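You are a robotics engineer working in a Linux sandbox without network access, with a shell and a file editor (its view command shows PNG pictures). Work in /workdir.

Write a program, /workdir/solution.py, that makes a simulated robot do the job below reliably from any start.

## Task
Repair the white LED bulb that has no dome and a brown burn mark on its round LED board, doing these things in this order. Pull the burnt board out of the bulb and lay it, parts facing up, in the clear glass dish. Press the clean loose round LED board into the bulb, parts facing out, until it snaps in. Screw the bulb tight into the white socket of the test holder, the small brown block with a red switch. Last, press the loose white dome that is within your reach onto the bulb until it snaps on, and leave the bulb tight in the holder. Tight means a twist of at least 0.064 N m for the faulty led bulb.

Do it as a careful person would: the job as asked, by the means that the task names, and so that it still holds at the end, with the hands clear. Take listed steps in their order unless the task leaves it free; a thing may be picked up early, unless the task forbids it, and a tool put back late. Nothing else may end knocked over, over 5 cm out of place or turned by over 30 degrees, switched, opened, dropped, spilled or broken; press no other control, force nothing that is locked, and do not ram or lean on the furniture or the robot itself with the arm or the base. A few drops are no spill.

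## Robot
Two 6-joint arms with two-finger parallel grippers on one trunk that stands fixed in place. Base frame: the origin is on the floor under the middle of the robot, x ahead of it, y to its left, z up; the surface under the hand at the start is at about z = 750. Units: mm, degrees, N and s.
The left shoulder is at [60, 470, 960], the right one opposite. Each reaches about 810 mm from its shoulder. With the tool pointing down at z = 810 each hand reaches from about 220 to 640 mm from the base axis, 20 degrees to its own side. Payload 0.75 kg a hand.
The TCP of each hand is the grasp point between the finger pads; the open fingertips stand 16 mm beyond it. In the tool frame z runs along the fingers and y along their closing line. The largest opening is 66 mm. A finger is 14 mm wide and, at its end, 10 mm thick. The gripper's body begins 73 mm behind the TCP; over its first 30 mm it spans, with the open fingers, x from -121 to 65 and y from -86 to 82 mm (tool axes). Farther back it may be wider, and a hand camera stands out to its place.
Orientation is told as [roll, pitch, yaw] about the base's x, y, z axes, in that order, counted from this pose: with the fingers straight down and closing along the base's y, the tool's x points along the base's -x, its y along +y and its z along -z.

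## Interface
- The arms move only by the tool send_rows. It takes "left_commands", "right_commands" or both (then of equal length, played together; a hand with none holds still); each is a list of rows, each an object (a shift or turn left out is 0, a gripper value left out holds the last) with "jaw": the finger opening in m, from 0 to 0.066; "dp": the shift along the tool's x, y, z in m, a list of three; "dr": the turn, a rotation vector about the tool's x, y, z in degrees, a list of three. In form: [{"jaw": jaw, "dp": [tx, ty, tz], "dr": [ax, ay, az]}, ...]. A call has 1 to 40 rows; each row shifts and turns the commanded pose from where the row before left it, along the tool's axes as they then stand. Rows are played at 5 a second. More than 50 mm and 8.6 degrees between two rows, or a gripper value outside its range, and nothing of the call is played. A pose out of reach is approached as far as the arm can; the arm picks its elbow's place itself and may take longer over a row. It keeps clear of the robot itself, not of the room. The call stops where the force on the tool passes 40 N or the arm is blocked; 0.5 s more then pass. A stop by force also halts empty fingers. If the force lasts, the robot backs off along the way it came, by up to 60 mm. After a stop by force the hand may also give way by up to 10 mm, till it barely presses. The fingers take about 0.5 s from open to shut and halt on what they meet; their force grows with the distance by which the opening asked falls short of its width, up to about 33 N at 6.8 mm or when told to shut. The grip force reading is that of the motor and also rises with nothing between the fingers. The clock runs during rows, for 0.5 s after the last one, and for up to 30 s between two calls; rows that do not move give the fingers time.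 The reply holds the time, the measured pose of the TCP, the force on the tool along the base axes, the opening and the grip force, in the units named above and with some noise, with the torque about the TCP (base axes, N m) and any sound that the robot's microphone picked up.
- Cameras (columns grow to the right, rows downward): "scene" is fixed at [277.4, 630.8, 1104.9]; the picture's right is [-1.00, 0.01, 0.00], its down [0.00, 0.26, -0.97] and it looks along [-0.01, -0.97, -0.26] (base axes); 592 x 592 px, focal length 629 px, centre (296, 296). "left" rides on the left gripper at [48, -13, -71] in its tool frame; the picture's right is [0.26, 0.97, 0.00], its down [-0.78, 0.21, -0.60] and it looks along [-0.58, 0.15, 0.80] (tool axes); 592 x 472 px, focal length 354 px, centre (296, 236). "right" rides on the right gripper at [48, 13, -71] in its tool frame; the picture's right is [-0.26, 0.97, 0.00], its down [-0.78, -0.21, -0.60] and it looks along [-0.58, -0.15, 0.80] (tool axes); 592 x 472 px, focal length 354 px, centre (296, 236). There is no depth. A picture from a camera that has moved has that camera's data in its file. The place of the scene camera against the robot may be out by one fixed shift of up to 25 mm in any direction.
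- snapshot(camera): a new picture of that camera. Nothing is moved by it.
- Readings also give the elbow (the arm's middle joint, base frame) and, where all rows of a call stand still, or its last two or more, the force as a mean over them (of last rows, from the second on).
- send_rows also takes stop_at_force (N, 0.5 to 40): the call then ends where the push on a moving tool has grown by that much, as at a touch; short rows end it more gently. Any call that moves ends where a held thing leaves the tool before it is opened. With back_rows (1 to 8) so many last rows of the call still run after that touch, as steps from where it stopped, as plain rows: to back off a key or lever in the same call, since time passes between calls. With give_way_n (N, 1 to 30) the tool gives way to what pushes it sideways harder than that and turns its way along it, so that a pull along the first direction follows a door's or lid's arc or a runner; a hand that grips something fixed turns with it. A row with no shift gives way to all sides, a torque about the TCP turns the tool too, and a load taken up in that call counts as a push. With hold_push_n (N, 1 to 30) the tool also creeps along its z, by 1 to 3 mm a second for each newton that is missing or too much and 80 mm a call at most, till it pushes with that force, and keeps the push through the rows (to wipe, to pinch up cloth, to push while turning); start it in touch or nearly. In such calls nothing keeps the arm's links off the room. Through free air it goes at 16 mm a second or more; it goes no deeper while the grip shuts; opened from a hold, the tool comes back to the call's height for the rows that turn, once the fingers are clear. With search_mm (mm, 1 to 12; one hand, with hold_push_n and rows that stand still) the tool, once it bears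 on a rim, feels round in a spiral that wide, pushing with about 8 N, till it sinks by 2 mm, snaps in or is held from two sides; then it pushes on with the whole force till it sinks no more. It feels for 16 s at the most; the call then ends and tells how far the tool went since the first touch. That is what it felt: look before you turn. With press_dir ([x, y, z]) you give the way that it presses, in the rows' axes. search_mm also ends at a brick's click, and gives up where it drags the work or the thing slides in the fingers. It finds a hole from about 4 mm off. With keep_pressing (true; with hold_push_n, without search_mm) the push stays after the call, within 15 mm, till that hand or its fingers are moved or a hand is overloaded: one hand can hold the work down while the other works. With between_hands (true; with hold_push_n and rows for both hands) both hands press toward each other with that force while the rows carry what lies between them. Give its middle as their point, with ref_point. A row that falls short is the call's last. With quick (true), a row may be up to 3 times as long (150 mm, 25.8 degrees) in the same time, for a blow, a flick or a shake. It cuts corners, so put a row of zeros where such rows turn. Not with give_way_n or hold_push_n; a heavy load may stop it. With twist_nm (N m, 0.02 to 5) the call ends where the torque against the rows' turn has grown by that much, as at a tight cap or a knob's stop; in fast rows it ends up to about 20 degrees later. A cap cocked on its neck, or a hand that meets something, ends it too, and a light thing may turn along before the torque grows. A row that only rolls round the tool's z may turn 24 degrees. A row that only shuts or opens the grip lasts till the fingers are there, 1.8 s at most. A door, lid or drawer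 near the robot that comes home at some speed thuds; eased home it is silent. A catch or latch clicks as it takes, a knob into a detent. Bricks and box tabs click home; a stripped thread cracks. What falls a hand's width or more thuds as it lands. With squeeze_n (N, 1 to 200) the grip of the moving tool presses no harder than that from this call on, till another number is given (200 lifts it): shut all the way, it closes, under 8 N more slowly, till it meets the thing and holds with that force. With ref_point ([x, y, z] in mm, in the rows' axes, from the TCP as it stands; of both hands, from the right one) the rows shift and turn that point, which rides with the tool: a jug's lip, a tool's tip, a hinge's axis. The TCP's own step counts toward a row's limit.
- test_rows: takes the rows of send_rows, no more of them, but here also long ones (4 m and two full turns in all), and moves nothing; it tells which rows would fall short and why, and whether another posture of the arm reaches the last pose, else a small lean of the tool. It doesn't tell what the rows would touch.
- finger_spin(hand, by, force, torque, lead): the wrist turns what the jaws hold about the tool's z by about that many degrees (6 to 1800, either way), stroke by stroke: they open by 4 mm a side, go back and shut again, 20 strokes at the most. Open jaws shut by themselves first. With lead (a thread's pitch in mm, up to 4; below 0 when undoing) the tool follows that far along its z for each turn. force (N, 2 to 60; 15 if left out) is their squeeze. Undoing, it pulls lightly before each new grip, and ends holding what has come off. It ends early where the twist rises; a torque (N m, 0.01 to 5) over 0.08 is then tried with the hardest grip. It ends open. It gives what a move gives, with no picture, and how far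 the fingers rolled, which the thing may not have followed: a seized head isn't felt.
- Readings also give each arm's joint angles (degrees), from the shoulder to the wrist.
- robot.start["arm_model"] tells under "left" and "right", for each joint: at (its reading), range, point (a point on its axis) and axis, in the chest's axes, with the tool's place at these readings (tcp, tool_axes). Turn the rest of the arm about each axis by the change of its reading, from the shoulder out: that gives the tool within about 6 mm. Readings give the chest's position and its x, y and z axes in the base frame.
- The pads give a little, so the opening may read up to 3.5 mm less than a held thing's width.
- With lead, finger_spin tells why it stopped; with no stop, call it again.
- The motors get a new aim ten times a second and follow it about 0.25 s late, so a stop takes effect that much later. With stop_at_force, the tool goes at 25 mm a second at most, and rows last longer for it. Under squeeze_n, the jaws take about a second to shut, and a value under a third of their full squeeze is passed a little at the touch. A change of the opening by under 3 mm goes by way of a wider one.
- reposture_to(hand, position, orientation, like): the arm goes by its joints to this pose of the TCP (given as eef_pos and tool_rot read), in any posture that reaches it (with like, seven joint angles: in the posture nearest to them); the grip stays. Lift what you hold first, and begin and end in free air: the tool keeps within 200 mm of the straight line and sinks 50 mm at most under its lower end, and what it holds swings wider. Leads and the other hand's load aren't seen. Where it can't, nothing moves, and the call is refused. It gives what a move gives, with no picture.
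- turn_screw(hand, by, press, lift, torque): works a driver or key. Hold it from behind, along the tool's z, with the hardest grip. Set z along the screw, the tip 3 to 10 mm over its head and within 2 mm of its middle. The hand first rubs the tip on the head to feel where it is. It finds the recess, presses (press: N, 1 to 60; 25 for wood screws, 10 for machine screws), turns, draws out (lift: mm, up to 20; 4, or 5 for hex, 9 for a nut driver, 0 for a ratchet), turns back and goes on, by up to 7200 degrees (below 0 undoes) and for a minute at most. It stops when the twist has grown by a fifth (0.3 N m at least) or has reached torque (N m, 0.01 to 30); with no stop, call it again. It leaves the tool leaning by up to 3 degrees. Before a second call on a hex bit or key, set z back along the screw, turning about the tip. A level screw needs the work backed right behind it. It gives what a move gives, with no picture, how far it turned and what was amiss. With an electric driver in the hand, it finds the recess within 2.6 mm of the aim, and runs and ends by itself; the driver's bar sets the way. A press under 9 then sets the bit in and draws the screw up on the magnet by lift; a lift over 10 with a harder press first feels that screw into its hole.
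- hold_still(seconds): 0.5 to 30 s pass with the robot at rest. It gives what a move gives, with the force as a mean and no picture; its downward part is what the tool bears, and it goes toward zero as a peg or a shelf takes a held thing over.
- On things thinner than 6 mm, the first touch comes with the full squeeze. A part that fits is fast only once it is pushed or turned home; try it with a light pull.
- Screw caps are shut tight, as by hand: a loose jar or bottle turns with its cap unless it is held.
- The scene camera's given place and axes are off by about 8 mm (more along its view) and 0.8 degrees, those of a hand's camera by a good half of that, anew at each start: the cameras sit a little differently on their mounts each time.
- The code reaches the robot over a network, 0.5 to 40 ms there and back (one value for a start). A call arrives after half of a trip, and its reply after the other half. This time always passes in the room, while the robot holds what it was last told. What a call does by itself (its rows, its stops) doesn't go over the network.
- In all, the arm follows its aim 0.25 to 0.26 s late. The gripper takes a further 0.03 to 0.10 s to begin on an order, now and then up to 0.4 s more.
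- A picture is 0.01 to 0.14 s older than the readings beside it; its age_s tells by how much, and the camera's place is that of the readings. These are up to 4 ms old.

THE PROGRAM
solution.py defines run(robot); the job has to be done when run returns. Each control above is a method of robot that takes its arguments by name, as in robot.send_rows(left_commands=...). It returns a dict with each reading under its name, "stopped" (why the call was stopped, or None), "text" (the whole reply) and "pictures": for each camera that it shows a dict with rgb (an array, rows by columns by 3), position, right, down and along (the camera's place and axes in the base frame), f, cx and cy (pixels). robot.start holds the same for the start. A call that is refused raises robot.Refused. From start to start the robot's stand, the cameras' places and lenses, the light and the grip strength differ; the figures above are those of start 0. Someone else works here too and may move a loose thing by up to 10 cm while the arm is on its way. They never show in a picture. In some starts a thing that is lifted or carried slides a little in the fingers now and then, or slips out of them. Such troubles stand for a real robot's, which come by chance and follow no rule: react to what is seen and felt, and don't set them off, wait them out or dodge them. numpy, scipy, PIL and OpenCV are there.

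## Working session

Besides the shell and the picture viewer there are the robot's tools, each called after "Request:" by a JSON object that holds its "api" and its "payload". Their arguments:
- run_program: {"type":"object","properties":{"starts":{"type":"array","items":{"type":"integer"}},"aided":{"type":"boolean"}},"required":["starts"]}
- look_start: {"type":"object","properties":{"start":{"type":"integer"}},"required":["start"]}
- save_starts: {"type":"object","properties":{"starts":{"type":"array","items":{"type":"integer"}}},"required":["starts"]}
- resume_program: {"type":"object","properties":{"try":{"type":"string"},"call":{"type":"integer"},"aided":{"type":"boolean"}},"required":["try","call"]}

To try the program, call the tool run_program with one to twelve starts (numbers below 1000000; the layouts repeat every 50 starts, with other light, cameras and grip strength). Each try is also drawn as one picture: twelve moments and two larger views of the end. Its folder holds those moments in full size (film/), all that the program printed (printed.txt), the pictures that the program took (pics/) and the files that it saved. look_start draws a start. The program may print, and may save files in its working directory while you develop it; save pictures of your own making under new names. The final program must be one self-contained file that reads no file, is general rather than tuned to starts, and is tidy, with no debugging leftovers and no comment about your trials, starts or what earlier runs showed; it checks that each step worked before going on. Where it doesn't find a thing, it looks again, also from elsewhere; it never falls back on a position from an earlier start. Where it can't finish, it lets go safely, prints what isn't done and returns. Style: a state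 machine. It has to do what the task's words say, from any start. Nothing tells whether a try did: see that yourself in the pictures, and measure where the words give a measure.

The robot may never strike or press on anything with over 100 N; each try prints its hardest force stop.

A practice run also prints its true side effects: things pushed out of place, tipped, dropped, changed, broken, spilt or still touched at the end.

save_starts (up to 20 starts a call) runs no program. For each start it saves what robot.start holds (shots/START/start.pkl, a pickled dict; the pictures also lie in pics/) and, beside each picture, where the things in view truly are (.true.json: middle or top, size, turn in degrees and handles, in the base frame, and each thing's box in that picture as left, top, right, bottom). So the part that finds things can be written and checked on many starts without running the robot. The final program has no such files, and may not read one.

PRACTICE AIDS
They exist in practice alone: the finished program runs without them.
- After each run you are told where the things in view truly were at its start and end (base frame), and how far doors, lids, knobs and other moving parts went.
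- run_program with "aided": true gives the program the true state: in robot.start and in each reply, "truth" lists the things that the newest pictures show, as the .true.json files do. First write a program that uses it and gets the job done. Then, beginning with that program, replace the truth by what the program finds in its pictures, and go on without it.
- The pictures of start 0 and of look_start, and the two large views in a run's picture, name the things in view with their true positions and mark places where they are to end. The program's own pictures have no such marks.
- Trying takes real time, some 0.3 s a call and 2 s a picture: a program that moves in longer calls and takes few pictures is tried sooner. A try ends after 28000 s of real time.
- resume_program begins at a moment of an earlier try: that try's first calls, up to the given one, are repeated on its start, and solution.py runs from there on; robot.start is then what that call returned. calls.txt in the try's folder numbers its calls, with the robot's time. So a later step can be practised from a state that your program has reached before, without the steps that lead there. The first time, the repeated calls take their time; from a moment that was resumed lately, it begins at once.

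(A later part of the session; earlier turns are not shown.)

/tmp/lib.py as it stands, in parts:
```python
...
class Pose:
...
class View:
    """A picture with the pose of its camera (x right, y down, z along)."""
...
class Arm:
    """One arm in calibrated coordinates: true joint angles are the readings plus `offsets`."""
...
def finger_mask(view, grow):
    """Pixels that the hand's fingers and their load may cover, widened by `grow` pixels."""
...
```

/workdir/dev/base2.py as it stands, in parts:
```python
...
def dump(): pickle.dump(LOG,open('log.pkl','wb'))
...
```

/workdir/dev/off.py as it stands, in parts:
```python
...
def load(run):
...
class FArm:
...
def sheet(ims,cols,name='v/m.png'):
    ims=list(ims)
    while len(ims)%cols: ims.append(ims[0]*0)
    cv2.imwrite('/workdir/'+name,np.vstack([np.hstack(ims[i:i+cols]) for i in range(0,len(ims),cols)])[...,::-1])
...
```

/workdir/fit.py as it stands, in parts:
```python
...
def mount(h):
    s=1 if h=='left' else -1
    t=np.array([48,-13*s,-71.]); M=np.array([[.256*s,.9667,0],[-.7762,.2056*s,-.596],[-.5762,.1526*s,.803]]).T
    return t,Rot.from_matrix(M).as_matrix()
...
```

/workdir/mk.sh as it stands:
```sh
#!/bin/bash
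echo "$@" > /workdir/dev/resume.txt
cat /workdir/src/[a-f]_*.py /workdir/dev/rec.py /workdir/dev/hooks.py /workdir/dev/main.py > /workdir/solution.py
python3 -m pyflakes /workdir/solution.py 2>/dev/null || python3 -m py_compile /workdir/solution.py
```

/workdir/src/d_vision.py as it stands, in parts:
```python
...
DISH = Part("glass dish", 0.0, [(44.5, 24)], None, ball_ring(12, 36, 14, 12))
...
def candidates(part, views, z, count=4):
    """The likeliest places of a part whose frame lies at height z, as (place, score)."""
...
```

```bash
cd /workdir && cat src/f_job.py
```

```text
# ---------------------------------------------------------------------------
# The job
# ---------------------------------------------------------------------------
# Poses of the left hand as x, y, z, roll, pitch, yaw; the right hand's are their mirror images.
PARKED = (280, 380, 1000, 0, 0, 0)
SURVEY = [(290, 170, 1010, 0, 22, 0), (340, 30, 960, -15, 18, 25), (400, 120, 930, 0, -5, -20),
          (330, 90, 920, 25, 10, -60), (380, 220, 950, -25, 20, 40), (330, 150, 900, -10, 5, 65),
          (390, 60, 900, -35, 0, -10), (400, 200, 990, 10, 25, -35), (300, 230, 930, 0, 0, 0),
          (400, 140, 890, -20, -25, 10)]
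CLOSE_UP, BETWEEN_FINGERS, BESIDE_FINGERS = 150.0, (0.0, -0.25), (0.42, -0.33)
SEARCH_DISTANCE = 300.0
SEARCH_OFFSETS = [(0, 0), (0, 90), (0, -90), (-80, 0), (80, 0), (0, 190), (0, -190)]
PINCH_JAW, PINCH_HEIGHT = 24.0, 3.0
NECK_POINT, NECK_PAD, NECK_WIDTH = np.array([0.0, 0.0, -40.0]), np.array([3.45, 0.0, 9.0]), 37.0
DOME_GRIP_HEIGHT = 5.0
DISH_FLOOR = 3.0
BULB_SET_IN, BULB_SCREWED_IN = 19.0, 24.0
STROKE, SCREW_SQUEEZE, END_TWIST, TIGHT = 130.0, 12, 0.2, 0.064
TRIES = 4


class State(Enum):
    CALIBRATE = "calibrate the arms"
    FIND_PARTS = "find the parts"
    HOLD_BULB = "take hold of the bulb"
    PULL_BOARD = "pull the burnt board out of the bulb"
    PICK_BURNT = "pick up the burnt board"
    LAY_BOARD = "lay the burnt board in the dish"
    PICK_CLEAN = "pick up the clean board"
    PRESS_BOARD = "press the clean board into the bulb"
    SET_BULB = "set the bulb in the socket"
    SCREW_BULB = "screw the bulb tight"
    PICK_DOME = "pick up the dome"
    PRESS_DOME = "press the dome onto the bulb"
    DONE = "finish"


def preset(arm, values):
    x, y, z, roll, pitch, yaw = values
    side = -arm.chain.mirror
    axes = Rotation.from_euler("xyz", [side * roll, pitch, side * yaw], degrees=True).as_matrix()
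    return Pose(np.array([x, side * y, z], float), axes @ TOOL_DOWN)


def holding(axes, pad, point):
    """The tool's pose that brings a point of its frame to a point in the room."""
    return Pose(point - axes @ pad, axes)


def backed(pose, distance):
    return pose.shifted(-distance * pose.R[:, 2])


def expect(condition, complaint):
    if not condition:
        raise Trouble(complaint)


class Job:
    """The left hand holds the bulb and fits it and the dome; the right hand changes the board."""

    def __init__(self, robot):
        self.rig = Rig(robot)
        self.left, self.right = Arm(self.rig, "left"), Arm(self.rig, "right")
        self.space = Space([self.left, self.right])
        self.places, self.loads = self.space.places, self.space.loads
        self.survey = []
        self.empty_bulb = None

    # -- looking -------------------------------------------------------------
    def look(self, arm):
        arm.rest()
        view = arm.look()
        if arm in self.loads:
            part, in_hand = self.loads[arm]
            balls = placed(part.balls, in_hand)
            view.cover = np.vstack([balls[:, :3] + balls[:, 3:] * way for way in np.vstack([np.eye(3), -np.eye(3)])])
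        return view

    def look_at(self, arm, point, distance, slope=BETWEEN_FINGERS):
        options = []
        for side, lean in product(range(0, 360, 20), (-20, 0, 20)):
            pose = arm.viewpoint(point, tool_axes(side, lean), distance, slope)
            options.append((abs(lean) / 10 + arm.pose.gap(pose)[1] / 25, [pose]))
        self.space.travel(arm, self.space.choose(arm, options, arm.width)[0])
        return self.look(arm)

    def search(self, arm, part, around, z):
        """Look for a part from high up, round a place and farther out."""
        views = []
        for offset in SEARCH_OFFSETS:
            point = np.r_[around[:2] + offset, z]
            try:
                views.append(self.look_at(arm, point, SEARCH_DISTANCE,
                                          BESIDE_FINGERS if arm in self.loads else BETWEEN_FINGERS))
            except Stopped:
                raise
            except Trouble:
                continue
            found = detect(part, views[-1:], z) or detect(part, views, z)
            if found:
                return found
        raise Trouble(f"the {part.name} is not to be seen")

    def inspect(self, arm, part, plan):
        """Look at a part from close by till it is where it is expected. `plan` gives (viewpoint, grasp)."""
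        z = self.places[part].p[2]
        for _ in range(5):
            expected = self.places[part]
            viewpoint, grasp = plan(expected)
            self.space.travel(arm, viewpoint)
            found = detect(part, [self.look(arm)], z)
            self.places[part] = found or self.search(arm, part, expected.p, z)
            if found and norm(found.p - expected.p) < 10 and (part.face is None or found.gap(expected)[1] < 12):
                return grasp.shifted(found.p - expected.p)
        raise Trouble(f"the {part.name} does not stay in one place")

    def check_load(self, arm):
        """Measure how the held part lies between the fingers."""
        part, in_hand = self.loads[arm]
        arm.rest()
        found, support = track(part, arm.look(), arm.pose @ in_hand)
        expect(support > 0.45, f"the {part.name} does not show in the hand")
        self.loads[arm] = (part, arm.pose.inverse() @ found)
        return self.loads[arm][1]

    # -- handling ------------------------------------------------------------
    def park(self, arm):
        self.space.travel(arm, preset(arm, PARKED))

    def take(self, arm, part, place, widths, squeeze=200):
        arm.grip(0, squeeze)
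        expect(widths[0] < arm.width < widths[1], f"the fingers did not close on the {part.name}")
        self.loads[arm] = (part, arm.pose.inverse() @ place)
        self.places.pop(part, None)

    def let_go(self, arm, width):
        part, in_hand = self.loads.pop(arm)
        self.places[part] = arm.pose @ in_hand
        arm.grip(width)

    def lower(self, arm, goal, heights, sound=None, lag=7.0):
        """Go down in steps over a pose, till a sound is heard or the hand stays behind. True if it was heard."""
        since = len(self.rig.sounds)
        for height in heights:
            arm.move(goal.shifted(UP * height), 30)
            if sound and self.rig.heard(sound, since):
                return True
            if arm.pose.p[2] - goal.p[2] - height > lag:
                break
        return False

    def plan_pinch(self, part, place):
        """Viewpoint and grasp for the capacitor of a board, with the fingers clear of the inductor."""
        face = place @ Pose(part.face * UP)
        across = deg(bearing(INDUCTOR - CAPACITOR))
        options = []
        for flip, skewed, lean in product((0, 180), (0, -12, 12, -22, 22), (-20, -10, 0, 10, 18, 26, 34, 42)):
            axes = face.R @ tool_axes(across + flip + skewed, lean)
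            grasp = holding(axes, FINGERTIP, face.place(CAPACITOR + UP * (PINCH_HEIGHT + abs(lean) / 25)))
            viewpoint = self.right.viewpoint(face.p, axes, CLOSE_UP, BETWEEN_FINGERS)
            options.append((abs(skewed) / 8 + abs(lean - 10) / 6, [viewpoint, grasp, grasp.shifted(UP * 35)]))
        return self.space.choose(self.right, options, PINCH_JAW, (part, BULB, DISH)[:1 + 2 * (part is BULB)])[:2]

    def pinch(self, grasp, part, face):
        self.right.jaw = PINCH_JAW
        self.right.move(grasp.shifted(UP * 16), 12)
        self.right.settle(grasp.shifted(UP * 16))
        self.right.move(grasp, 4)
        self.right.settle(grasp, 0.8)
        self.take(self.right, part, face, (4.5, 9.5))

    def pick_board(self, part):
        self.right.jaw = JAW_OPEN
        grasp = self.inspect(self.right, part, lambda place: self.plan_pinch(part, place))
        self.pinch(grasp, part, self.places[part])
        self.right.move(grasp.shifted(UP * 35), 7)
        self.check_load(self.right)

    def plan_setting(self, arm, place, heights, touching, turns=range(-180, 180, 10)):
        """The hand's pose that puts its load at a place, turned as suits the arm best."""
        part, in_hand = self.loads[arm]
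        place = place.spun((arm.pose @ in_hand).yaw - place.yaw)
        options = [(abs(angle) / 20, [(place.spun(angle) @ in_hand.inverse()).shifted(UP * height) for height in heights])
                   for angle in turns]
        return self.space.choose(arm, options, arm.width, touching)[0].shifted(-UP * heights[0]) @ in_hand

    def hover(self, arm, place, height):
        """Hold the load steady over a place, as it now lies in the hand. Returns the pose that sets it there."""
        for _ in range(3):
            before = self.loads[arm][1]
            goal = place @ before.inverse()
            arm.move(goal.shifted(UP * height))
            arm.settle(goal.shifted(UP * height), 0.5, 1.5)
            if before.gap(self.check_load(arm)) < (0.7, 360):
                break
        return place @ self.loads[arm][1].inverse()

    # -- states --------------------------------------------------------------
    def calibrate(self):
        self.survey = []
        self.left.swing(self.left.solve(preset(self.left, PARKED)))
        for arm in (self.right, self.left):
            for values in SURVEY:
                arm.swing(arm.solve(preset(arm, values)))
                self.survey.append(self.look(arm))
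            arm.swing(arm.solve(preset(arm, PARKED)))
        self.space.bench = Calibration([self.left, self.right], self.survey).bench
        return State.FIND_PARTS

    def find_parts(self):
        seekers = {SOCKET: self.left, BULB: self.right, DOME: self.left, CLEAN_BOARD: self.right, DISH: self.right}
        for part in seekers:
            found = detect(part, self.survey, self.space.bench + part.level)
            if found:
                self.places[part] = found
        for part, arm in seekers.items():
            if part not in self.places:
                around = preset(arm, (350, 90, 0, 0, 0, 0)).p
                self.places[part] = self.search(arm, part, around, self.space.bench + part.level)
                self.park(arm)
        socket = self.places[SOCKET]
        found = recognise(SOCKET, [self.look_at(self.left, socket.p, CLOSE_UP)], socket)
        expect(found, "the socket does not show from close by")
        self.places[SOCKET] = Pose(found.p)
        self.park(self.left)
        return State.HOLD_BULB

    def hold_bulb(self):
        left, right = self.left, self.right
        left.jaw = right.jaw = JAW_OPEN
        pinch = self.inspect(right, BULB, lambda place: self.plan_pinch(BULB, place))
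        bulb = self.places[BULB]
        options = []
        for side, lean in product(range(30, 220, 6), (66, 58, 50)):
            grasp = holding(tool_axes(side, lean), NECK_PAD, bulb.place(NECK_POINT))
            options.append((abs(side - 120) / 20 + abs(lean - 66) / 2,
                            [grasp, backed(grasp, 25), backed(grasp, 50).shifted(UP * 10)]))
        grasp, _, standoff = self.space.choose(left, options, JAW_OPEN, (BULB,), pinch)
        self.space.travel(left, standoff)
        for goal in (backed(grasp, 40), grasp):
            left.move(goal, 8)
            left.settle(goal)
            found = recognise(BULB, [self.look(right)], bulb)
            expect(found and norm(found.p - bulb.p) < 2, "the bulb has moved")
        self.take(left, BULB, bulb, (NECK_WIDTH - 4, NECK_WIDTH + 4))
        found, support = track(BULB, self.look(right), bulb)
        expect(support > 0.6 and found.tilt < 8, "the bulb does not stand upright in the hand")
        self.loads[left] = (BULB, left.pose.inverse() @ found)
        return State.PULL_BOARD

    def held_bulb(self):
        return self.left.pose @ self.loads[self.left][1]

    def pull_board(self):
        right = self.right
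        viewpoint, grasp = self.plan_pinch(BULB, self.held_bulb())
        self.pinch(grasp, BURNT_BOARD, self.held_bulb() @ Pose(BULB.face * UP))
        since = len(self.rig.sounds)
        for height in (3, 6, 9, 13, 17):
            right.move(grasp.shifted(UP * height), 30)
            if self.rig.heard("pop", since):
                break
        right.move(grasp.shifted(UP * 35), 6)
        expect(right.width > 4.5, "the fingers slid off the burnt board")
        self.check_load(right)
        return State.LAY_BOARD

    def pick_burnt(self):
        self.pick_board(BURNT_BOARD)
        return State.LAY_BOARD

    def lay_board(self):
        right = self.right

        def plan(dish):
            board = self.plan_setting(right, Pose(dish.p + UP * (DISH_FLOOR + BOARD_THICKNESS)), (0, 40), (DISH,))
            goal = board @ self.loads[right][1].inverse()
            return right.viewpoint(dish.p + UP * 20, goal.R, 200, BESIDE_FINGERS), board

        board = self.inspect(right, DISH, plan)
        goal = self.hover(right, board, 35)
        right.move(goal.shifted(UP * 4), 6)
        self.lower(right, goal, (2, 0, -2))
        self.let_go(right, PINCH_JAW)
        right.move(right.pose.shifted(UP * 35), 7)
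        right.jaw = JAW_OPEN
        self.space.travel(right, right.viewpoint(board.p, goal.R, 190, BETWEEN_FINGERS))
        view = self.look(right)
        found = detect(BURNT_BOARD, [view], board.p[2], np.array([3, 3, 2, 4, 4, 2]))
        dish = detect(DISH, [view], self.space.bench)
        expect(found and dish and norm((found.p - dish.p)[:2]) < 15, "the burnt board does not lie in the dish")
        self.places[BURNT_BOARD] = found
        return State.PICK_CLEAN

    def pick_clean(self):
        right = self.right
        right.jaw = JAW_OPEN
        self.space.travel(right, self.plan_pinch(BULB, self.held_bulb())[0])
        found, support = fit_outline([self.look(right)], RIM_EDGES, self.held_bulb(), np.array([2, 2, 0.7, 2, 2, 0.01]))
        expect(support > 0.5, "the empty bulb does not show in the hand")
        self.loads[self.left] = (BULB, self.left.pose.inverse() @ found)
        self.pick_board(CLEAN_BOARD)
        return State.PRESS_BOARD

    def press_board(self):
        right = self.right
        seat = self.plan_setting(right, self.held_bulb() @ Pose(BULB.face * UP), (0, 30), (BULB,))
        self.space.travel(right, (seat @ self.loads[right][1].inverse()).shifted(UP * 45))
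        goal = self.hover(right, seat, 8)
        snapped = self.lower(right, goal, np.arange(5, -9, -1.5), "snap")
        if not snapped:
            right.move(goal.shifted(UP * 30), 5)
        expect(snapped, "the clean board did not snap in")
        self.let_go(right, PINCH_JAW)
        del self.places[CLEAN_BOARD]
        right.move(right.pose.shifted(UP * 35), 7)
        right.jaw = JAW_OPEN
        self.space.travel(right, right.viewpoint(seat.p, goal.R, CLOSE_UP, BETWEEN_FINGERS))
        found = recognise(BULB, [self.look(right)], seat @ Pose(-BULB.face * UP), np.array([2, 2, 0.7, 2, 2, 2]))
        expect(found, "the clean board does not sit in the bulb")
        self.loads[self.left] = (BULB, self.left.pose.inverse() @ found)
        self.park(right)
        return State.SET_BULB

    def set_bulb(self):
        left = self.left
        socket = self.places[SOCKET]
        left.move(left.pose.shifted(UP * 30), 6)
        bulb = self.plan_setting(left, Pose(socket.p + UP * BULB_HEIGHT), (-BULB_SET_IN, 30), (SOCKET,))
        goal = bulb @ self.loads[left][1].inverse()
        self.space.travel(left, goal.shifted(UP * 35))
        left.move(goal.shifted(UP * 6), 8)
        left.settle(goal.shifted(UP * 6), 0.7, 1.5)
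        self.lower(left, goal, np.arange(3, -BULB_SET_IN - 6, -2.5), lag=4)
        depth = goal.p[2] - left.pose.p[2]
        if depth < BULB_SET_IN - 5:
            left.move(goal.shifted(UP * 20), 5)
        expect(depth >= BULB_SET_IN - 5, "the bulb does not go into the socket")
        self.let_go(left, JAW_OPEN)
        left.move(backed(left.pose, 55), 8)
        self.places[BULB] = Pose(socket.p + UP * (BULB_HEIGHT - BULB_SET_IN), self.places[BULB].R)
        return State.SCREW_BULB

    def plan_screwing(self):
        """The hand's pose round the bulb's rim at the start of a stroke."""
        bulb = self.places[BULB]
        toward_shoulder = unit(np.cross(UP, self.left.chain.shoulder - bulb.p))
        options = []
        for lean, side in product((0, 2, 4, 6, 8, 10, 12), range(80, 200, 10)):
            grasp = Pose(bulb.p, turn(toward_shoulder * rad(lean)) @ tool_axes(side))
            options.append((lean * 1.5, [grasp.spun(angle) for angle in np.linspace(0, STROKE, 5)]
                            + [backed(grasp, 25)]))
        return self.space.choose(self.left, options, JAW_OPEN, (BULB, SOCKET))[0]

    def see_bulb(self):
        """Where the bulb stands in the socket and how it is turned."""
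        bulb = self.places[BULB]
        found = recognise(BULB, [self.look(self.left)], bulb, np.array([2, 2, 2, 0.5, 0.5, 2]))
        expect(found, "the bulb does not show in the socket")
        self.places[BULB] = found
        return -deg(wrap(rad(found.yaw - bulb.yaw)))

    def screw_bulb(self):
        left = self.left
        left.jaw = JAW_OPEN
        grasp = self.plan_screwing()
        self.space.travel(left, backed(grasp, 60).shifted(unit(left.chain.shoulder - grasp.p) * 15))
        left.move(backed(grasp, 28), 10)
        self.see_bulb()
        grasp = Pose(np.r_[self.places[BULB].p[:2], grasp.p[2] - 2], grasp.R)
        left.settle(backed(grasp, 24), 0.8, 2)
        left.move(grasp, 5)
        for _ in range(9):
            left.settle(grasp, 0.8, 2)
            left.roll(4, 4)
            free = left.twist
            left.grip(0, SCREW_SQUEEZE)
            expect(left.width > 2 * BULB_RADIUS - 6, "the fingers did not close on the bulb")
            try:
                left.roll(STROKE - 4, 8, twist_nm=END_TWIST)
                twist = 0.0
            except Stopped:
                twist = left.twist - free
            left.grip(JAW_OPEN)
            turned = self.see_bulb()
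            left.roll(deg(wrap(left.solve(grasp)[5] - left.joints[5])), 22)
            left.swing(left.solve(grasp))
            print(f"stroke: the bulb turned {turned:.0f} degrees, twist {twist:.2f} N m")
            if twist > 1.5 * TIGHT and abs(turned) < 6:
                break
        else:
            raise Trouble("the bulb does not come tight")
        left.move(backed(grasp, 28), 6)
        self.places[BULB] = Pose(np.r_[self.places[BULB].p[:2], self.places[SOCKET].p[2] + BULB_HEIGHT - BULB_SCREWED_IN])
        return State.PICK_DOME

    def pick_dome(self):
        left, bulb = self.left, self.places[BULB]
        left.jaw = JAW_OPEN
        options = []
        for lean, side in product((0, -6, 6, -12, 12, -18, 18), range(0, 360, 10)):
            goal = holding(tool_axes(side, lean), FINGERTIP, bulb.p + UP * DOME_GRIP_HEIGHT)
            options.append((abs(lean) / 3, [goal, goal.shifted(UP * 25)]))
        on_bulb = self.space.choose(left, options, JAW_OPEN, (BULB, SOCKET))[0]

        def plan(dome):
            options = []
            for angle in range(-180, 180, 10):
                axes = turn(UP * rad(angle)) @ on_bulb.R
                grasp = holding(axes, FINGERTIP, dome.p + UP * DOME_GRIP_HEIGHT)
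                viewpoint = left.viewpoint(dome.p + UP * 12, axes, CLOSE_UP + 10, BETWEEN_FINGERS)
                options.append((abs(angle) / 20, [viewpoint, grasp, grasp.shifted(UP * 35)]))
            return self.space.choose(left, options, JAW_OPEN, (DOME,))[:2]

        grasp = self.inspect(left, DOME, plan)
        left.move(grasp.shifted(UP * 28), 10)
        left.settle(grasp.shifted(UP * 28))
        left.move(grasp, 5)
        left.settle(grasp, 0.8)
        self.take(left, DOME, Pose(self.places[DOME].p), (2 * DOME_RADIUS - 9, 2 * DOME_RADIUS + 2), 20)
        left.move(grasp.shifted(UP * 35), 7)
        self.check_load(left)
        return State.PRESS_DOME

    def press_dome(self):
        left, bulb = self.left, self.places[BULB]
        seat = self.plan_setting(left, bulb, (0, 25), (BULB, SOCKET))
        self.space.travel(left, (seat @ self.loads[left][1].inverse()).shifted(UP * 25 + unit(left.chain.shoulder - seat.p) * 25))
        goal = self.hover(left, seat, 15)
        snapped = self.lower(left, goal, np.r_[11, 8, np.arange(5, -13, -1.5)], "snap", lag=10)
        if not snapped:
            left.move(goal.shifted(UP * 20), 5)
        expect(snapped, "the dome did not snap on")
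        self.let_go(left, JAW_OPEN)
        left.move(backed(left.pose, 40), 7)
        found, support = fit_outline([self.look(left)], dome_edges, seat, np.array([2, 2, 1, 1, 1, 0.01]))
        expect(support > 0.35 and norm(found.p - seat.p) < 4, "the dome does not sit on the bulb")
        self.park(left)
        return State.DONE

    # -- the machine ---------------------------------------------------------
    def step(self, state):
        return getattr(self, state.name.lower())()
```

```bash
cd /workdir && cat dev/rec.py dev/hooks.py dev/main.py dev/off.py mont.py
```

```text
# ---- development recorder
import pickle, os, glob, sys
np.set_printoptions(precision=1, suppress=True, linewidth=220)
class Recorder:
    def __init__(s, robot): s.r=robot; s.start=robot.start; s.Refused=robot.Refused; s.n=0; s.T={t['name']:t for t in robot.start.get('truth',[])}; s.verbose=False
    def __getattr__(s, n):
        def f(**k):
            s.n+=1
            r=getattr(s.r,n)(**k); s.T.update({t['name']:t for t in r.get('truth',[])})
            open('replies.txt','a').write(f"#{s.n} {n} { {a:(b if not a.endswith('commands') else len(b)) for a,b in k.items()} }\n{r.get('text','')}\n")
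            return r
        return f
class P_(pickle.Pickler):
    def persistent_id(s,o):
        if isinstance(o,Recorder): return 'robot'
        if isinstance(o,Part): return next(k for k,v in globals().items() if v is o)
        if isinstance(o,type) and globals().get(o.__name__) is o and o.__module__==Pose.__module__: return o.__name__
def save(robot,name,obj,quiet=False):
    with open(f'{name}.pkl','wb') as f: P_(f).dump((robot.n,robot.T,obj))
    if not quiet: print('saved',name,'at call',robot.n)
def restore(robot,run,name):
    class U_(pickle.Unpickler):
        def persistent_load(s,i): return robot if i=='robot' else globals()[i]
    robot.n,robot.T,obj=U_(open(glob.glob(f'/workdir/runs/{run}*/{name}.pkl')[0],'rb')).load()
    return obj
def tr(robot,*names):
    return ' '.join(f"{n.split()[0][:3]}{n.split()[-1]}={robot.T[n]['centre']} t{robot.T[n].get('tilt')} y{robot.T[n].get('yaw')}" for n in names)
def dump_views(views,table,T,name='views.pkl'):
    pickle.dump(dict(table=table,T=T,views=[dict(rgb=v.rgb,f=v.f,centre=v.centre,camera=(v.camera.p,v.camera.R),mount=(v.arm.mount.p,v.arm.mount.R),hand=v.arm.hand,joints=v.joints,width=v.width) for v in views]),open(name,'wb'))
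def _hook(cls,name,after):
    f=getattr(cls,name)
    def g(self,*a,**k):
        r=f(self,*a,**k); after(self,r,*a,**k); return r
    setattr(cls,name,g)
def _desc(P): 
    z=-P.R[:,2]; return f"{P.p} side {deg(bearing(P.R[:,0])):.0f} lean {deg(np.arccos(z[2])):.0f}>{deg(bearing(z)):.0f}"
_hook(Space,'choose',lambda s,r,arm,o,w,t=(),oa=None: print('  choose',arm.hand,_desc(r[0]),'gap',round(min(s.clearance(arm,p,w,t,oa) for p in r)),'q',deg(arm.solve(r[0])).round()))
_cl=Job.check_load
def _check(s,arm):
    b=s.loads[arm][1]; r=_cl(s,arm); d=b.inverse()@r
    print('  load',d.p,deg(turn_vector(d.R)),'w',arm.width,'sup',round(_last[0],2)); return r
Job.check_load=_check
_last=[0]; _tr=track
def track(*a):
    r=_tr(*a); _last[0]=r[1]; return r
_st=Arm.settle
def _settle(s,goal,*a,**k):
    n=s.rig.robot.n; _st(s,goal,*a,**k); n=s.rig.robot.n-n
    if n>7: print('  settle',s.hand,n,goal.p-s.pose.p,'elbow',round(deg(s.joints[2])))
Arm.settle=_settle
_lo=Job.lower
def _lower(s,arm,goal,*a,**k):
    r=_lo(s,arm,goal,*a,**k); print('  lower',r,arm.pose.p-goal.p,'cmd',arm.command.p-arm.read_pose().p,arm.reading('ft_force')); return r
Job.lower=_lower
import traceback
def run(robot):
    robot=Recorder(robot)
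    res=open('/workdir/dev/resume.txt').read().split()
    if res:
        job,state=restore(robot,res[0],res[1]); state=State[state]; job.rig.readings=robot.start
    else: job,state=Job(robot),State.CALIBRATE
    k=0
    while state is not State.DONE:
        k+=1; print(f"== {state.name} call {robot.n} t={job.rig.readings['clock']}")
        sv=job.survey
        if state.name not in('FIND_PARTS',): job.survey=[]
        save(robot,f'{state.name}',(job,state.name),quiet=True); job.survey=sv
        try: state=job.step(state)
        except Trouble as e:
            print('TROUBLE',e,'call',robot.n); print(''.join(traceback.format_tb(e.__traceback__)[-3:])); break
    print('sounds',job.rig.sounds)
# offline helpers
import pickle, glob, time, sys
import numpy as np
np.set_printoptions(precision=2, suppress=True, linewidth=220)
src=''.join(open(f).read() for f in sorted(glob.glob('/workdir/src/[a-z]_*.py')))
open('/tmp/lib.py','w').write(src)
sys.path.insert(0,'/tmp')
from lib import *
class Fake:
    class Refused(Exception): pass
    def __init__(s,run):
        s.d=pickle.load(open(glob.glob(f'/workdir/runs/{run}*/log.pkl')[0],'rb')); s.start=s.d['start']; s.log=s.d['log']; s.cur=None
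    def snapshot(s,camera): return s.cur
def load(run):
    f=Fake(run); rig=Rig(f); A={h:Arm(rig,h) for h in('left','right')}; views=[]
    T={t['name']:t for t in f.start.get('truth',[])}
    for n,k,r in f.log:
        T.update({t['name']:t for t in r.get('truth',[])})
        if n=='snapshot':
            if k['camera']=='scene': continue
            f.cur=r; v=A[k['camera']].look(); v.truth={t['name']:t for t in r.get('truth',[])}; views.append(v)
        elif 'left_eef_pos' in r: rig.readings=r
    return f,A,views,T
class FArm:
    pass
def loadv(run):
    d=pickle.load(open(glob.glob(f'/workdir/runs/{run}*/views.pkl')[0],'rb')); V=[]
    for x in d['views']:
        a=FArm(); a.mount=Pose(*x['mount']); a.hand=x['hand']
        v=View(x['rgb'],x['f'],x['centre'],Pose(*x['camera']),a,x['joints'],x['width']); v.name=x.get('name'); V.append(v)
    return d,V
def rect(v,c,half,res,R=np.eye(3)):
    g=np.arange(-half,half,res)+res/2
    P=c+(g[None,:,None]*R[:,0]-g[:,None,None]*R[:,1])
    m=v.project(P).astype(np.float32)
    return cv2.remap(v.rgb,m[...,0],m[...,1],cv2.INTER_CUBIC)
def sheet(ims,cols,name='v/m.png'):
    ims=list(ims)
    while len(ims)%cols: ims.append(ims[0]*0)
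    cv2.imwrite('/workdir/'+name,np.vstack([np.hstack(ims[i:i+cols]) for i in range(0,len(ims),cols)])[...,::-1])
def grid(im,half,res,step=5):
    im=im.copy(); n=im.shape[0]
    for k in range(-int(half//step),int(half//step)+1):
        p=int(round(n/2+k*step/res)); col=(255,0,0) if k==0 else (0,200,0)
        if 0<=p<n: im[p,::3]=col; im[::3,p]=col
    return im
def zoom(v,c,half,size,curves=(),gamma=1):
    u=v.project(c); s=size/(2*half); o=np.round(u-half).astype(int)
    im=cv2.warpAffine(v.rgb,np.array([[s,0,(-o[0]+.5)*s-.5],[0,s,(-o[1]+.5)*s-.5]]),(size,size),flags=cv2.INTER_CUBIC)
    im=(255*(im/255.)**gamma).astype(np.uint8)
    for P in curves:
        for p in (v.project(P)-o+.5)*s-.5: cv2.circle(im,tuple(np.round(p).astype(int)),1,(255,0,0),-1)
    return im
import sys,cv2,numpy as np,glob,os
# usage: mont.py run cols scale n1 n2 ...
run=sys.argv[1]; cols=int(sys.argv[2]); sc=float(sys.argv[3])
d=glob.glob(f'runs/{run}*')[0]
fs=sorted(glob.glob(d+'/pics/*.png'))
if len(sys.argv)>4 and sys.argv[4][0]=='L':
    a=sys.argv[4][1:].split(':'); fs=fs[-int(a[0]):(-int(a[1]) if len(a)>1 else None)]
elif len(sys.argv)>4:
    sel=[]
    for a in sys.argv[4:]:
        if '-' in a:
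            lo,hi=map(int,a.split('-')); sel+=[f for f in fs if lo<=int(os.path.basename(f).split('_')[0])<=hi]
        else: sel+=[f for f in fs if int(os.path.basename(f).split('_')[0])==int(a)]
    fs=sel
ims=[]
for f in fs:
    im=cv2.imread(f)
    if im.shape[0]>472: im=im[-472:]
    im=cv2.resize(im,None,fx=sc,fy=sc,interpolation=cv2.INTER_AREA if sc<1 else cv2.INTER_CUBIC)
    cv2.putText(im,os.path.basename(f)[:-4],(5,18),0,.55,(0,255,0),2); ims.append(im)
while len(ims)%cols: ims.append(ims[0]*0)
cv2.imwrite('v/m.png',np.vstack([np.hstack(ims[i:i+cols]) for i in range(0,len(ims),cols)]))
```

```bash
cd /workdir && ls runs/025_start5/ runs/025_start5/pics | head -90 && python3 mont.py 025_start5 3 0.8 L9 && cat runs/025_start5/printed.txt
```

```text
runs/025_start5/:
CALIBRATE.pkl
FIND_PARTS.pkl
HOLD_BULB.pkl
LAY_BOARD.pkl
PULL_BOARD.pkl
calls.txt
film
film.png
pics
printed.txt
replies.txt
solution.py

runs/025_start5/pics:
000_left.json
000_left.png
000_right.json
000_right.png
000_scene.json
000_scene.png
004_right.json
004_right.png
008_right.json
008_right.png
011_right.json
011_right.png
014_right.json
014_right.png
018_right.json
018_right.png
021_right.json
021_right.png
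026_right.json
026_right.png
029_right.json
029_right.png
033_right.json
033_right.png
036_right.json
036_right.png
041_left.json
041_left.png
044_left.json
044_left.png
047_left.json
047_left.png
051_left.json
051_left.png
054_left.json
054_left.png
058_left.json
058_left.png
062_left.json
062_left.png
066_left.json
066_left.png
069_left.json
069_left.png
073_left.json
073_left.png
078_left.json
078_left.png
083_right.json
083_right.png
093_right.json
093_right.png
100_right.json
100_right.png
103_right.json
103_right.png
117_right.json
117_right.png
122_right.json
122_right.png
125_right.json
125_right.png
129_right.json
129_right.png
132_right.json
132_right.png
135_right.json
135_right.png
139_right.json
139_right.png
142_right.json
142_right.png
146_right.json
146_right.png
== CALIBRATE call 0 t=0.0
== FIND_PARTS call 65 t=54.8
  choose left [520.4 206.3 857.8] side 180 lean 20>180 gap 37 q [-34.  43.  75.  15.  46. -43.]
== HOLD_BULB call 69 t=67.9
  choose right [367.1 -17.8 883.5] side -72 lean 10>-72 gap 65 q [ 53.  50.  54.   9.  70. -58.]
  choose left [366.2  10.  789.8] side 60 lean 66>60 gap 0 q [-37.  67.  66. -77.  69. 130.]
== PULL_BOARD call 90 t=86.0
  choose right [370.6 -33.9 874.9] side -72 lean 26>-72 gap 21 q [ 46.  45.  70.  28.  56. -75.]
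  load [ 0.1 -0.1  0.4] [-0.3 -0.2 -0. ] w 6.8 sup 0.98
== LAY_BOARD call 102 t=96.8
  choose right [ 354.6 -201.9  773.8] side -72 lean 26>-72 gap 48 q [  30.   40.  105.   44.   39. -113.]
  choose right [ 470.9 -246.6  941.4] side -80 lean 0>-180 gap 80 q [ 29.  35.  68.   0.  77. -71.]
  choose right [ 470.9 -156.6  941.4] side -80 lean 0>-180 gap 80 q [ 37.  46.  51.   0.  84. -63.]
  choose right [ 470.9 -336.6  941.4] side -80 lean 0>-180 gap 80 q [ 18.  28.  79.   0.  73. -82.]
  choose right [ 390.9 -246.6  941.4] side -80 lean 0>-180 gap 130 q [ 34.  22.  87.   0.  70. -66.]
  choose right [ 527.  -279.6  941.4] side -100 lean 0>-180 gap 23 q [ 22.  43.  56.   0.  82. -58.]
  choose right [ 413.2 -112.5  941.4] side -120 lean 0>-180 gap 103 q [ 45.  42.  56.   0.  81. -15.]
  choose right [ 413.2 -492.5  941.4] side -120 lean 0>-180 gap 137 q [ -4.  15.  98.   0.  67. -64.]
TROUBLE the glass dish is not to be seen call 127
  File "solution.py", line 1219, in lay_board
    board = self.inspect(right, DISH, plan)
  File "solution.py", line 1051, in inspect
    self.places[part] = found or self.search(arm, part, expected.p, z)
                                 ~~~~~~~~~~~^^^^^^^^^^^^^^^^^^^^^^^^^^
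  File "solution.py", line 1041, in search
    raise Trouble(f"the {part.name} is not to be seen")

sounds ['heard: pop']
```

View /workdir/v/m.png

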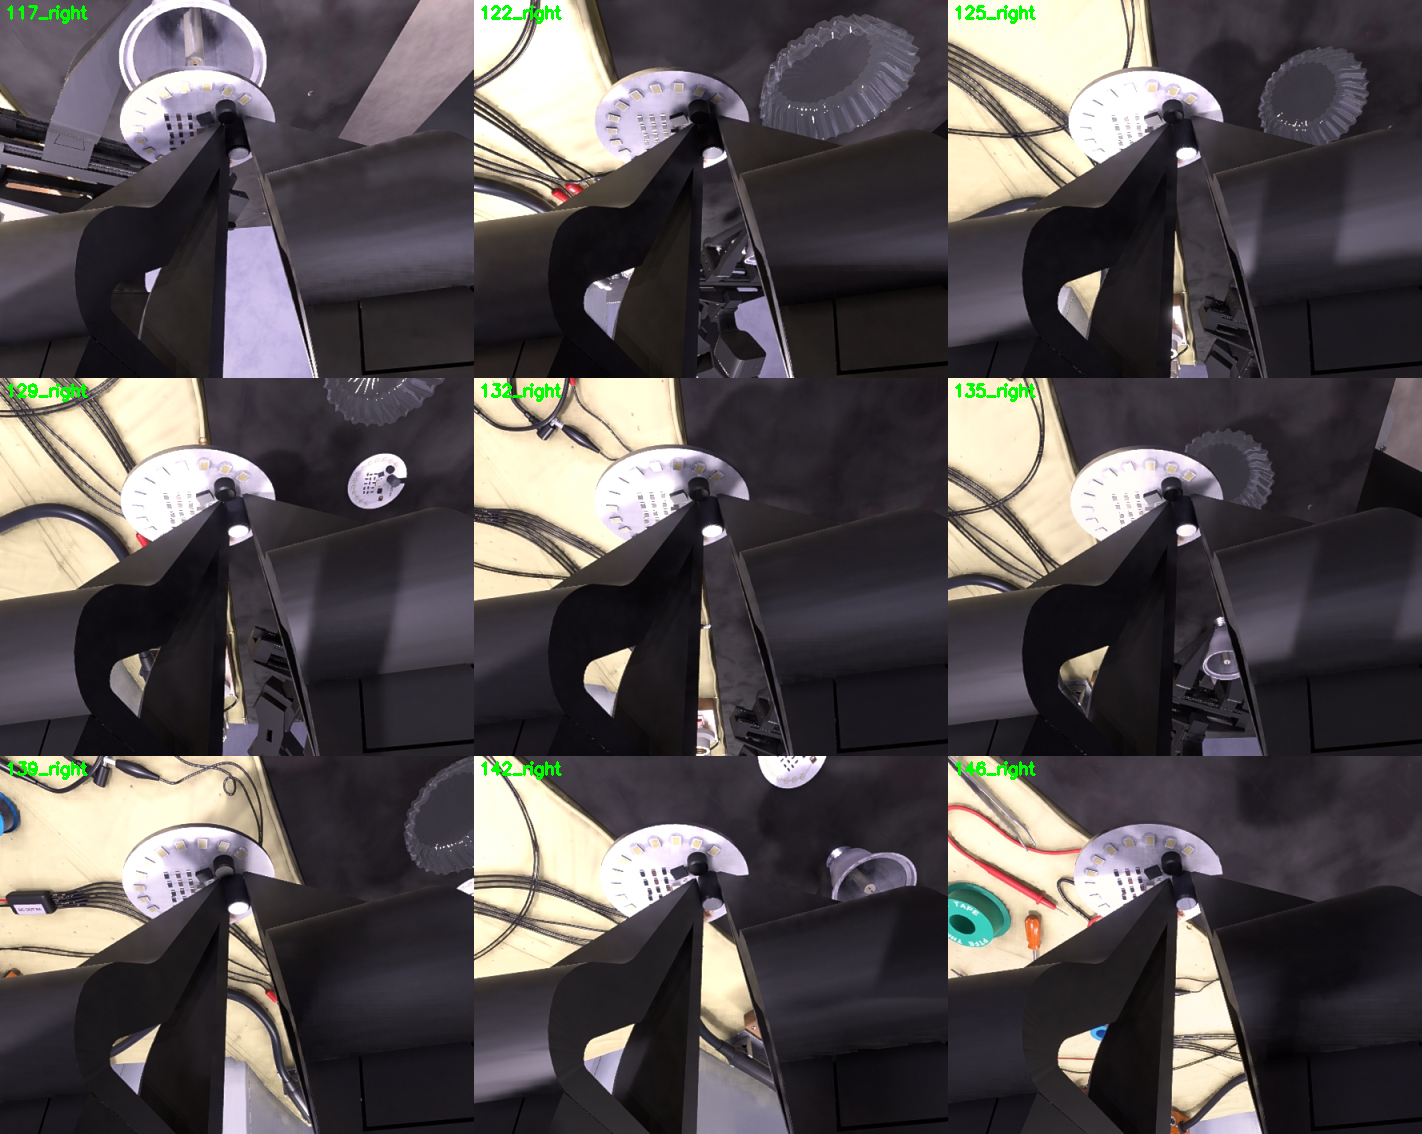

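```bash
cd /workdir && df -h . | tail -1 && du -sh runs | tail -1 && cat runs/025_start5/pics/122_right.json && tail -30 runs/025_start5/calls.txt | cut -c1-150 | head -12 && grep -n "^#10[3-6] " -A22 runs/025_start5/replies.txt | head -70
```

```text
/dev/vda        252G  2.5G   79G   4% /
879M	runs
{"position": [464.9, -322.7, 891.6], "right": [-0.9929, -0.0878, 0.0804], "down": [0.027, 0.4912, 0.8706], "along": [-0.1159, 0.8666, -0.4853], "f": 353.8, "cx": 296.0, "cy": 236.0, "age_s": 0.022}98 93.6 s send_rows
99 94.4 s send_rows
100 96.1 s send_rows
101 96.8 s send_rows
102 96.9 s snapshot
103 98.5 s reposture_to
104 99.4 s reposture_to
105 100.2 s send_rows
106 100.2 s snapshot
107 101.7 s reposture_to
108 102.5 s send_rows
109 102.5 s snapshot
1678:#103 reposture_to {'hand': 'right', 'position': [465.20749254668914, -244.9915268850155, 905.6813529878154], 'orientation': [-9.726042959450085, -24.550630311873448, 112.59203845048681], 'like': [18.61682978995884, 31.610349261277825, 0.0, 85.27976072347053, 29.719330530313698, 57.96297799061711, -106.73978327980053]}
1679-clock: 98.5
1680-left_eef_pos: [382.5, 5.9, 793.7]
1681-left_tool_rot: [-4.5, -67.1, -111.2]
1682-left_ft_force: [-10.3, 7.8, 7.0]
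1683-left_moment: [0.09, -0.18, 0.35]
1684-left_width: 37.2
1685-left_grip_force: 32.8
1686-left_joint angles: [36.5, 56.4, 0.0, 76.7, 79.5, 67.2, -127.1]
1687-left_elbow: [285.8, 303.7, 1074.0]
1688-right_eef_pos: [463.9, -244.6, 886.8]
1689-right_tool_rot: [-7.3, -24.3, 111.7]
1690-right_ft_force: [16.0, 6.3, -4.5]
1691-right_moment: [-0.06, -0.36, -0.15]
1692-right_width: 7.4
1693-right_grip_force: 33.4
1694-right_joint angles: [18.9, 22.9, 0.0, 96.2, 29.2, 57.7, -106.5]
1695-right_elbow: [225.0, -418.7, 1212.6]
1696-chest position: [0.0, -0.1, 960.0]
1697-chest axes: [[1.0, -0.0001, 0.0], [0.0001, 1.0, 0.0], [0.0, 0.0, 1.0]]
1698:#104 reposture_to {'hand': 'right', 'position': [455.92467027444087, -248.35829378288315, 849.4149017882537], 'orientation': [-2.1217871597472904, -24.83129353326838, 109.33409546264548], 'like': [18.591415410842636, 38.68995438316735, 0.0, 85.39544309463524, 29.80416899475669, 57.69526591254556, -106.85653491596933]}
1699-clock: 99.4
1700-left_eef_pos: [382.5, 5.9, 793.7]
1701-left_tool_rot: [-4.5, -67.1, -111.2]
1702-left_ft_force: [-8.1, 6.2, 5.6]
1703-left_moment: [0.05, -0.13, 0.33]
1704-left_width: 37.2
1705-left_grip_force: 32.6
1706-left_joint angles: [36.5, 56.5, 0.0, 76.7, 79.5, 67.2, -127.0]
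1707-left_elbow: [285.8, 303.7, 1074.0]
1708-right_eef_pos: [455.6, -248.0, 848.7]
1709-right_tool_rot: [-2.0, -24.6, 109.4]
1710-right_ft_force: [2.4, 1.6, 4.5]
1711-right_moment: [0.09, 0.21, 0.05]
1712-right_width: 7.4
1713-right_grip_force: 33.2
1714-right_joint angles: [18.7, 27.6, 0.0, 96.5, 29.5, 57.7, -106.7]
1715-right_elbow: [241.2, -412.5, 1197.8]
1716-chest position: [0.0, -0.1, 960.0]
1717-chest axes: [[1.0, 0.0, 0.0], [0.0, 1.0, 0.0], [0.0, 0.0, 1.0]]
1718:#105 send_rows {'right_commands': 1}
1719-clock: 100.2
1720-left_eef_pos: [382.5, 5.9, 793.7]
1721-left_tool_rot: [-4.4, -67.2, -111.2]
1722-left_ft_force: [-7.8, 5.3, 5.8]
1723-left_mean force: [-8.49, 5.59, 5.92]
1724-left_moment: [0.04, -0.14, 0.34]
1725-left_width: 37.2
1726-left_grip_force: 32.7
1727-left_joint angles: [36.5, 56.5, 0.0, 76.7, 79.5, 67.2, -127.0]
1728-left_elbow: [285.8, 303.7, 1074.0]
1729-right_eef_pos: [455.3, -248.2, 847.6]
1730-right_tool_rot: [-1.8, -24.6, 109.3]
1731-right_ft_force: [1.3, 0.5, 4.7]
1732-right_mean force: [1.92, 0.12, 4.7]
1733-right_moment: [0.07, 0.21, 0.05]
1734-right_width: 7.4
1735-right_grip_force: 32.4
1736-right_joint angles: [18.7, 27.7, 0.0, 96.6, 29.5, 57.7, -106.7]
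1737-right_elbow: [243.5, -408.5, 1198.3]
1738-right joints allow a turn about the tool's z of: [280.0, -60.0]
1739-chest position: [0.0, -0.1, 960.0]
1740-chest axes: [[1.0, 0.0, 0.0], [0.0, 1.0, 0.0], [0.0, 0.0, 1.0]]
1741:#106 snapshot {'camera': 'right'}
1742-taken
1743-#107 reposture_to {'hand': 'right', 'position': [477.3682035029425, -245.98562583939255, 963.9062281822609], 'orientation': [-4.414715076327058, 0.08640594978070262, 101.27895852670852], 'like': [28.83010079763736, 32.47298910023019, 0.0, 68.0768166497639, -1.460249995679401, 75.27072426130614, -72.13243203621346]}
1744-clock: 101.7
1745-left_eef_pos: [382.6, 5.8, 793.7]
1746-left_tool_rot: [-4.4, -67.2, -111.2]
1747-left_ft_force: [-7.3, 4.7, 6.3]
```

```bash
cd /workdir && cat >> dev/hooks.py <<'EOF'
_al=Arm.look
_views=[]
def _look(s,*a,**k):
    v=_al(s,*a,**k); _views.append((s.rig.robot.n,v,dict(s.rig.robot.T))); return v
Arm.look=_look
def dump_looks():
    pickle.dump([dict(n=n,T=T,f=v.f,centre=v.centre,camera=(v.camera.p,v.camera.R),mount=(v.arm.mount.p,v.arm.mount.R),hand=v.arm.hand,joints=v.joints,width=v.width,cover=v.cover) for n,v,T in _views],open('looks.pkl','wb'))
EOF
sed -i "s/    print('sounds',job.rig.sounds)/    print('sounds',job.rig.sounds); dump_looks()/" dev/main.py
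cat >> dev/off.py <<'EOF'
def looks(run):
    """views of a run by my call number"""
    d=glob.glob(f'/workdir/runs/{run}*')[0]; L=pickle.load(open(d+'/looks.pkl','rb'))
    fs=sorted(glob.glob(d+'/pics/*.png'),key=lambda f:int(f.split('/')[-1].split('_')[0])); fs=[f for f in fs if not f.split('/')[-1].startswith('000')][-len(L):]
    V={}
    for x,f in zip(L,fs):
        a=FArm(); a.mount=Pose(*x['mount']); a.hand=x['hand']
        v=View(cv2.imread(f)[...,::-1].copy(),x['f'],x['centre'],Pose(*x['camera']),a,x['joints'],x['width'],x['cover']); v.T=x['T']; v.file=f; V[x['n']]=v
    return V
def masked(v):
    im=v.rgb.copy(); m=finger_mask(v,4); im[m]=im[m]*0.6+np.array([100,0,0]); return im
EOF
./mk.sh 025_start5 LAY_BOARD
```

```text
(no output)
```

Request:
{"api": "resume_program", "payload": {"try": "025_start5", "call": 102, "aided": true}}

```text
start 5: the program ran to its end; ended at 117 s after 25 calls; force stops 0; side effects: bulb is still touched; bulb board is still touched; picture: runs/026_start5/film.png
truly, at the start (base frame, mm): faulty led bulb middle [370.0, 0.0, 786.0], turned -90.0 degrees; faulty led board middle [370.0, 0.0, 827.0], turned -90.0 degrees; glass dish middle [370.0, -200.0, 763.0], turned -90.0 degrees; bulb test holder middle [547.0, 170.0, 775.0], turned -90.0 degrees; new led board middle [350.0, -100.0, 757.0], turned -90.0 degrees; black crocodile clip middle [523.0, -89.0, 754.0], turned 176.0 degrees; bulb diffuser middle [360.0, 120.0, 768.0], turned -90.0 degrees; green hook clip middle [539.0, -45.0, 753.0], turned 99.0 degrees; yellow hook clip middle [551.0, -43.0, 753.0], turned 96.0 degrees; red hook clip middle [565.0, -54.0, 753.0], turned 103.0 degrees; red lead plug middle [587.0, -55.0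, 754.0], turned 104.0 degrees; green hook clip lead middle [621.0, -200.0, 752.0]; yellow hook clip lead middle [625.0, -197.0, 752.0]; usb lead socket middle [577.0, -26.0, 754.0], turned 95.0 degrees; red hook clip lead middle [634.0, -199.0, 752.0]; black crocodile clip lead middle [641.0, -183.0, 753.0]
truly, at the end (base frame, mm): faulty led bulb middle [369.0, 0.0, 786.0], turned -90.0 degrees; faulty led board middle [427.0, -503.0, 928.0], turned -133.0 degrees; glass dish middle [370.0, -200.0, 763.0], turned -90.0 degrees; bulb test holder middle [547.0, 170.0, 775.0], turned -90.0 degrees; new led board middle [350.0, -100.0, 757.0], turned -90.0 degrees; bulb diffuser middle [360.0, 120.0, 768.0], turned -90.0 degrees; green hook clip middle [539.0, -45.0, 753.0], turned 99.0 degrees; black crocodile clip middle [523.0, -89.0, 754.0], turned 176.0 degrees; yellow hook clip middle [551.0, -43.0, 753.0], turned 96.0 degrees; usb lead socket middle [577.0, -26.0, 754.0], turned 95.0 degrees; red hook clip middle [565.0, -54.0, 753.0], turned 103.0 degrees; bulb test switch middle [546.0, 136.0, 778.0], turned to -12.0 degrees (shut -12.0, open 12.0); red lead plug middle [587.0, -55.0, 754.0], turned 104.0 degrees; red probe lead middle [555.0, -538.0, 753.0]; tweezers middle [529.0, -628.0, 755.0], turned 76.0 degrees; tweezer leaf middle [531.0, -641.0, 754.0], turned to -0.0 degrees (shut 0.0, open 4.0)
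truly, parts that move: bulb test switch turns from -12 (shut) to 12 (open) degrees: -12 at the start, -12 to -12 on the way, -12 at the end; tweezer leaf turns from 0 (shut) to 4 (open) degrees: -0 at the start, -0 to -0 on the way, -0 at the end
== LAY_BOARD call 102 t=97.1
  choose right [ 354.6 -201.9  773.8] side -72 lean 26>-72 gap 48 q [  30.   40.  105.   44.   39. -113.]
  choose right [ 470.9 -246.6  941.4] side -80 lean 0>-180 gap 80 q [ 29.  35.  68.   0.  77. -71.]
  choose right [ 470.9 -156.6  941.4] side -80 lean 0>-180 gap 80 q [ 37.  46.  51.   0.  84. -63.]
  choose right [ 470.9 -336.6  941.4] side -80 lean 0>-180 gap 80 q [ 18.  28.  79.   0.  73. -82.]
  choose right [ 390.9 -246.6  941.4] side -80 lean 0>-180 gap 130 q [ 34.  22.  87.   0.  70. -66.]
  choose right [ 527.  -279.6  941.4] side -100 lean 0>-180 gap 23 q [ 22.  43.  56.   0.  82. -58.]
  choose right [ 413.2 -112.5  941.4] side -120 lean 0>-180 gap 103 q [ 45.  42.  56.   0.  81. -15.]
  choose right [ 413.2 -492.5  941.4] side -120 lean 0>-180 gap 137 q [ -4.  15.  98.   0.  67. -64.]
TROUBLE the glass dish is not to be seen call 127
  File "solution.py", line 1219, in lay_board
    board = self.inspect(right, DISH, plan)
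  File "solution.py", line 1051, in inspect
    self.places[part] = found or self.search(arm, part, expected.p, z)
                                 ~~~~~~~~~~~^^^^^^^^^^^^^^^^^^^^^^^^^^
  File "solution.py", line 1041, in search
    raise Trouble(f"the {part.name} is not to be seen")

sounds ['heard: pop']
```

```bash
cd /workdir && ls runs/026_start5/pics && cat > t.py <<'EOF'
exec(open('dev/off.py').read())
V=looks('026')
ims=[]
for n,v in V.items():
    print(n,v.file,[(p.round(),round(float(s),2)) for p,s in candidates(DISH,[v],750,2)])
    ims.append(masked(v))
sheet(ims[:4],2)
EOF
python3 t.py
```

```text
118_right.json
118_right.png
123_right.json
123_right.png
126_right.json
126_right.png
130_right.json
130_right.png
133_right.json
133_right.png
136_right.json
136_right.png
140_right.json
140_right.png
143_right.json
143_right.png
147_right.json
147_right.png
106 /workdir/runs/026_start5/pics/123_right.png [(array([ 367., -201.,  750.]), 0.13), (array([ 447., -206.,  750.]), 0.13)]
109 /workdir/runs/026_start5/pics/126_right.png [(array([ 389., -273.,  750.]), 0.13), (array([ 439., -231.,  750.]), 0.13)]
112 /workdir/runs/026_start5/pics/130_right.png [(array([ 615., -137.,  750.]), 0.15), (array([ 618., -156.,  750.]), 0.14)]
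115 /workdir/runs/026_start5/pics/133_right.png [(array([ 613., -299.,  750.]), 0.18), (array([ 413., -334.,  750.]), 0.18)]
118 /workdir/runs/026_start5/pics/136_right.png [(array([ 270., -254.,  750.]), 0.17), (array([ 555., -260.,  750.]), 0.14)]
121 /workdir/runs/026_start5/pics/140_right.png [(array([ 657., -305.,  750.]), 0.16), (array([ 626., -294.,  750.]), 0.15)]
124 /workdir/runs/026_start5/pics/143_right.png [(array([ 539., -217.,  750.]), 0.15), (array([ 556., -246.,  750.]), 0.14)]
127 /workdir/runs/026_start5/pics/147_right.png [(array([ 357., -374.,  750.]), 0.14), (array([ 338., -403.,  750.]), 0.11)]
```

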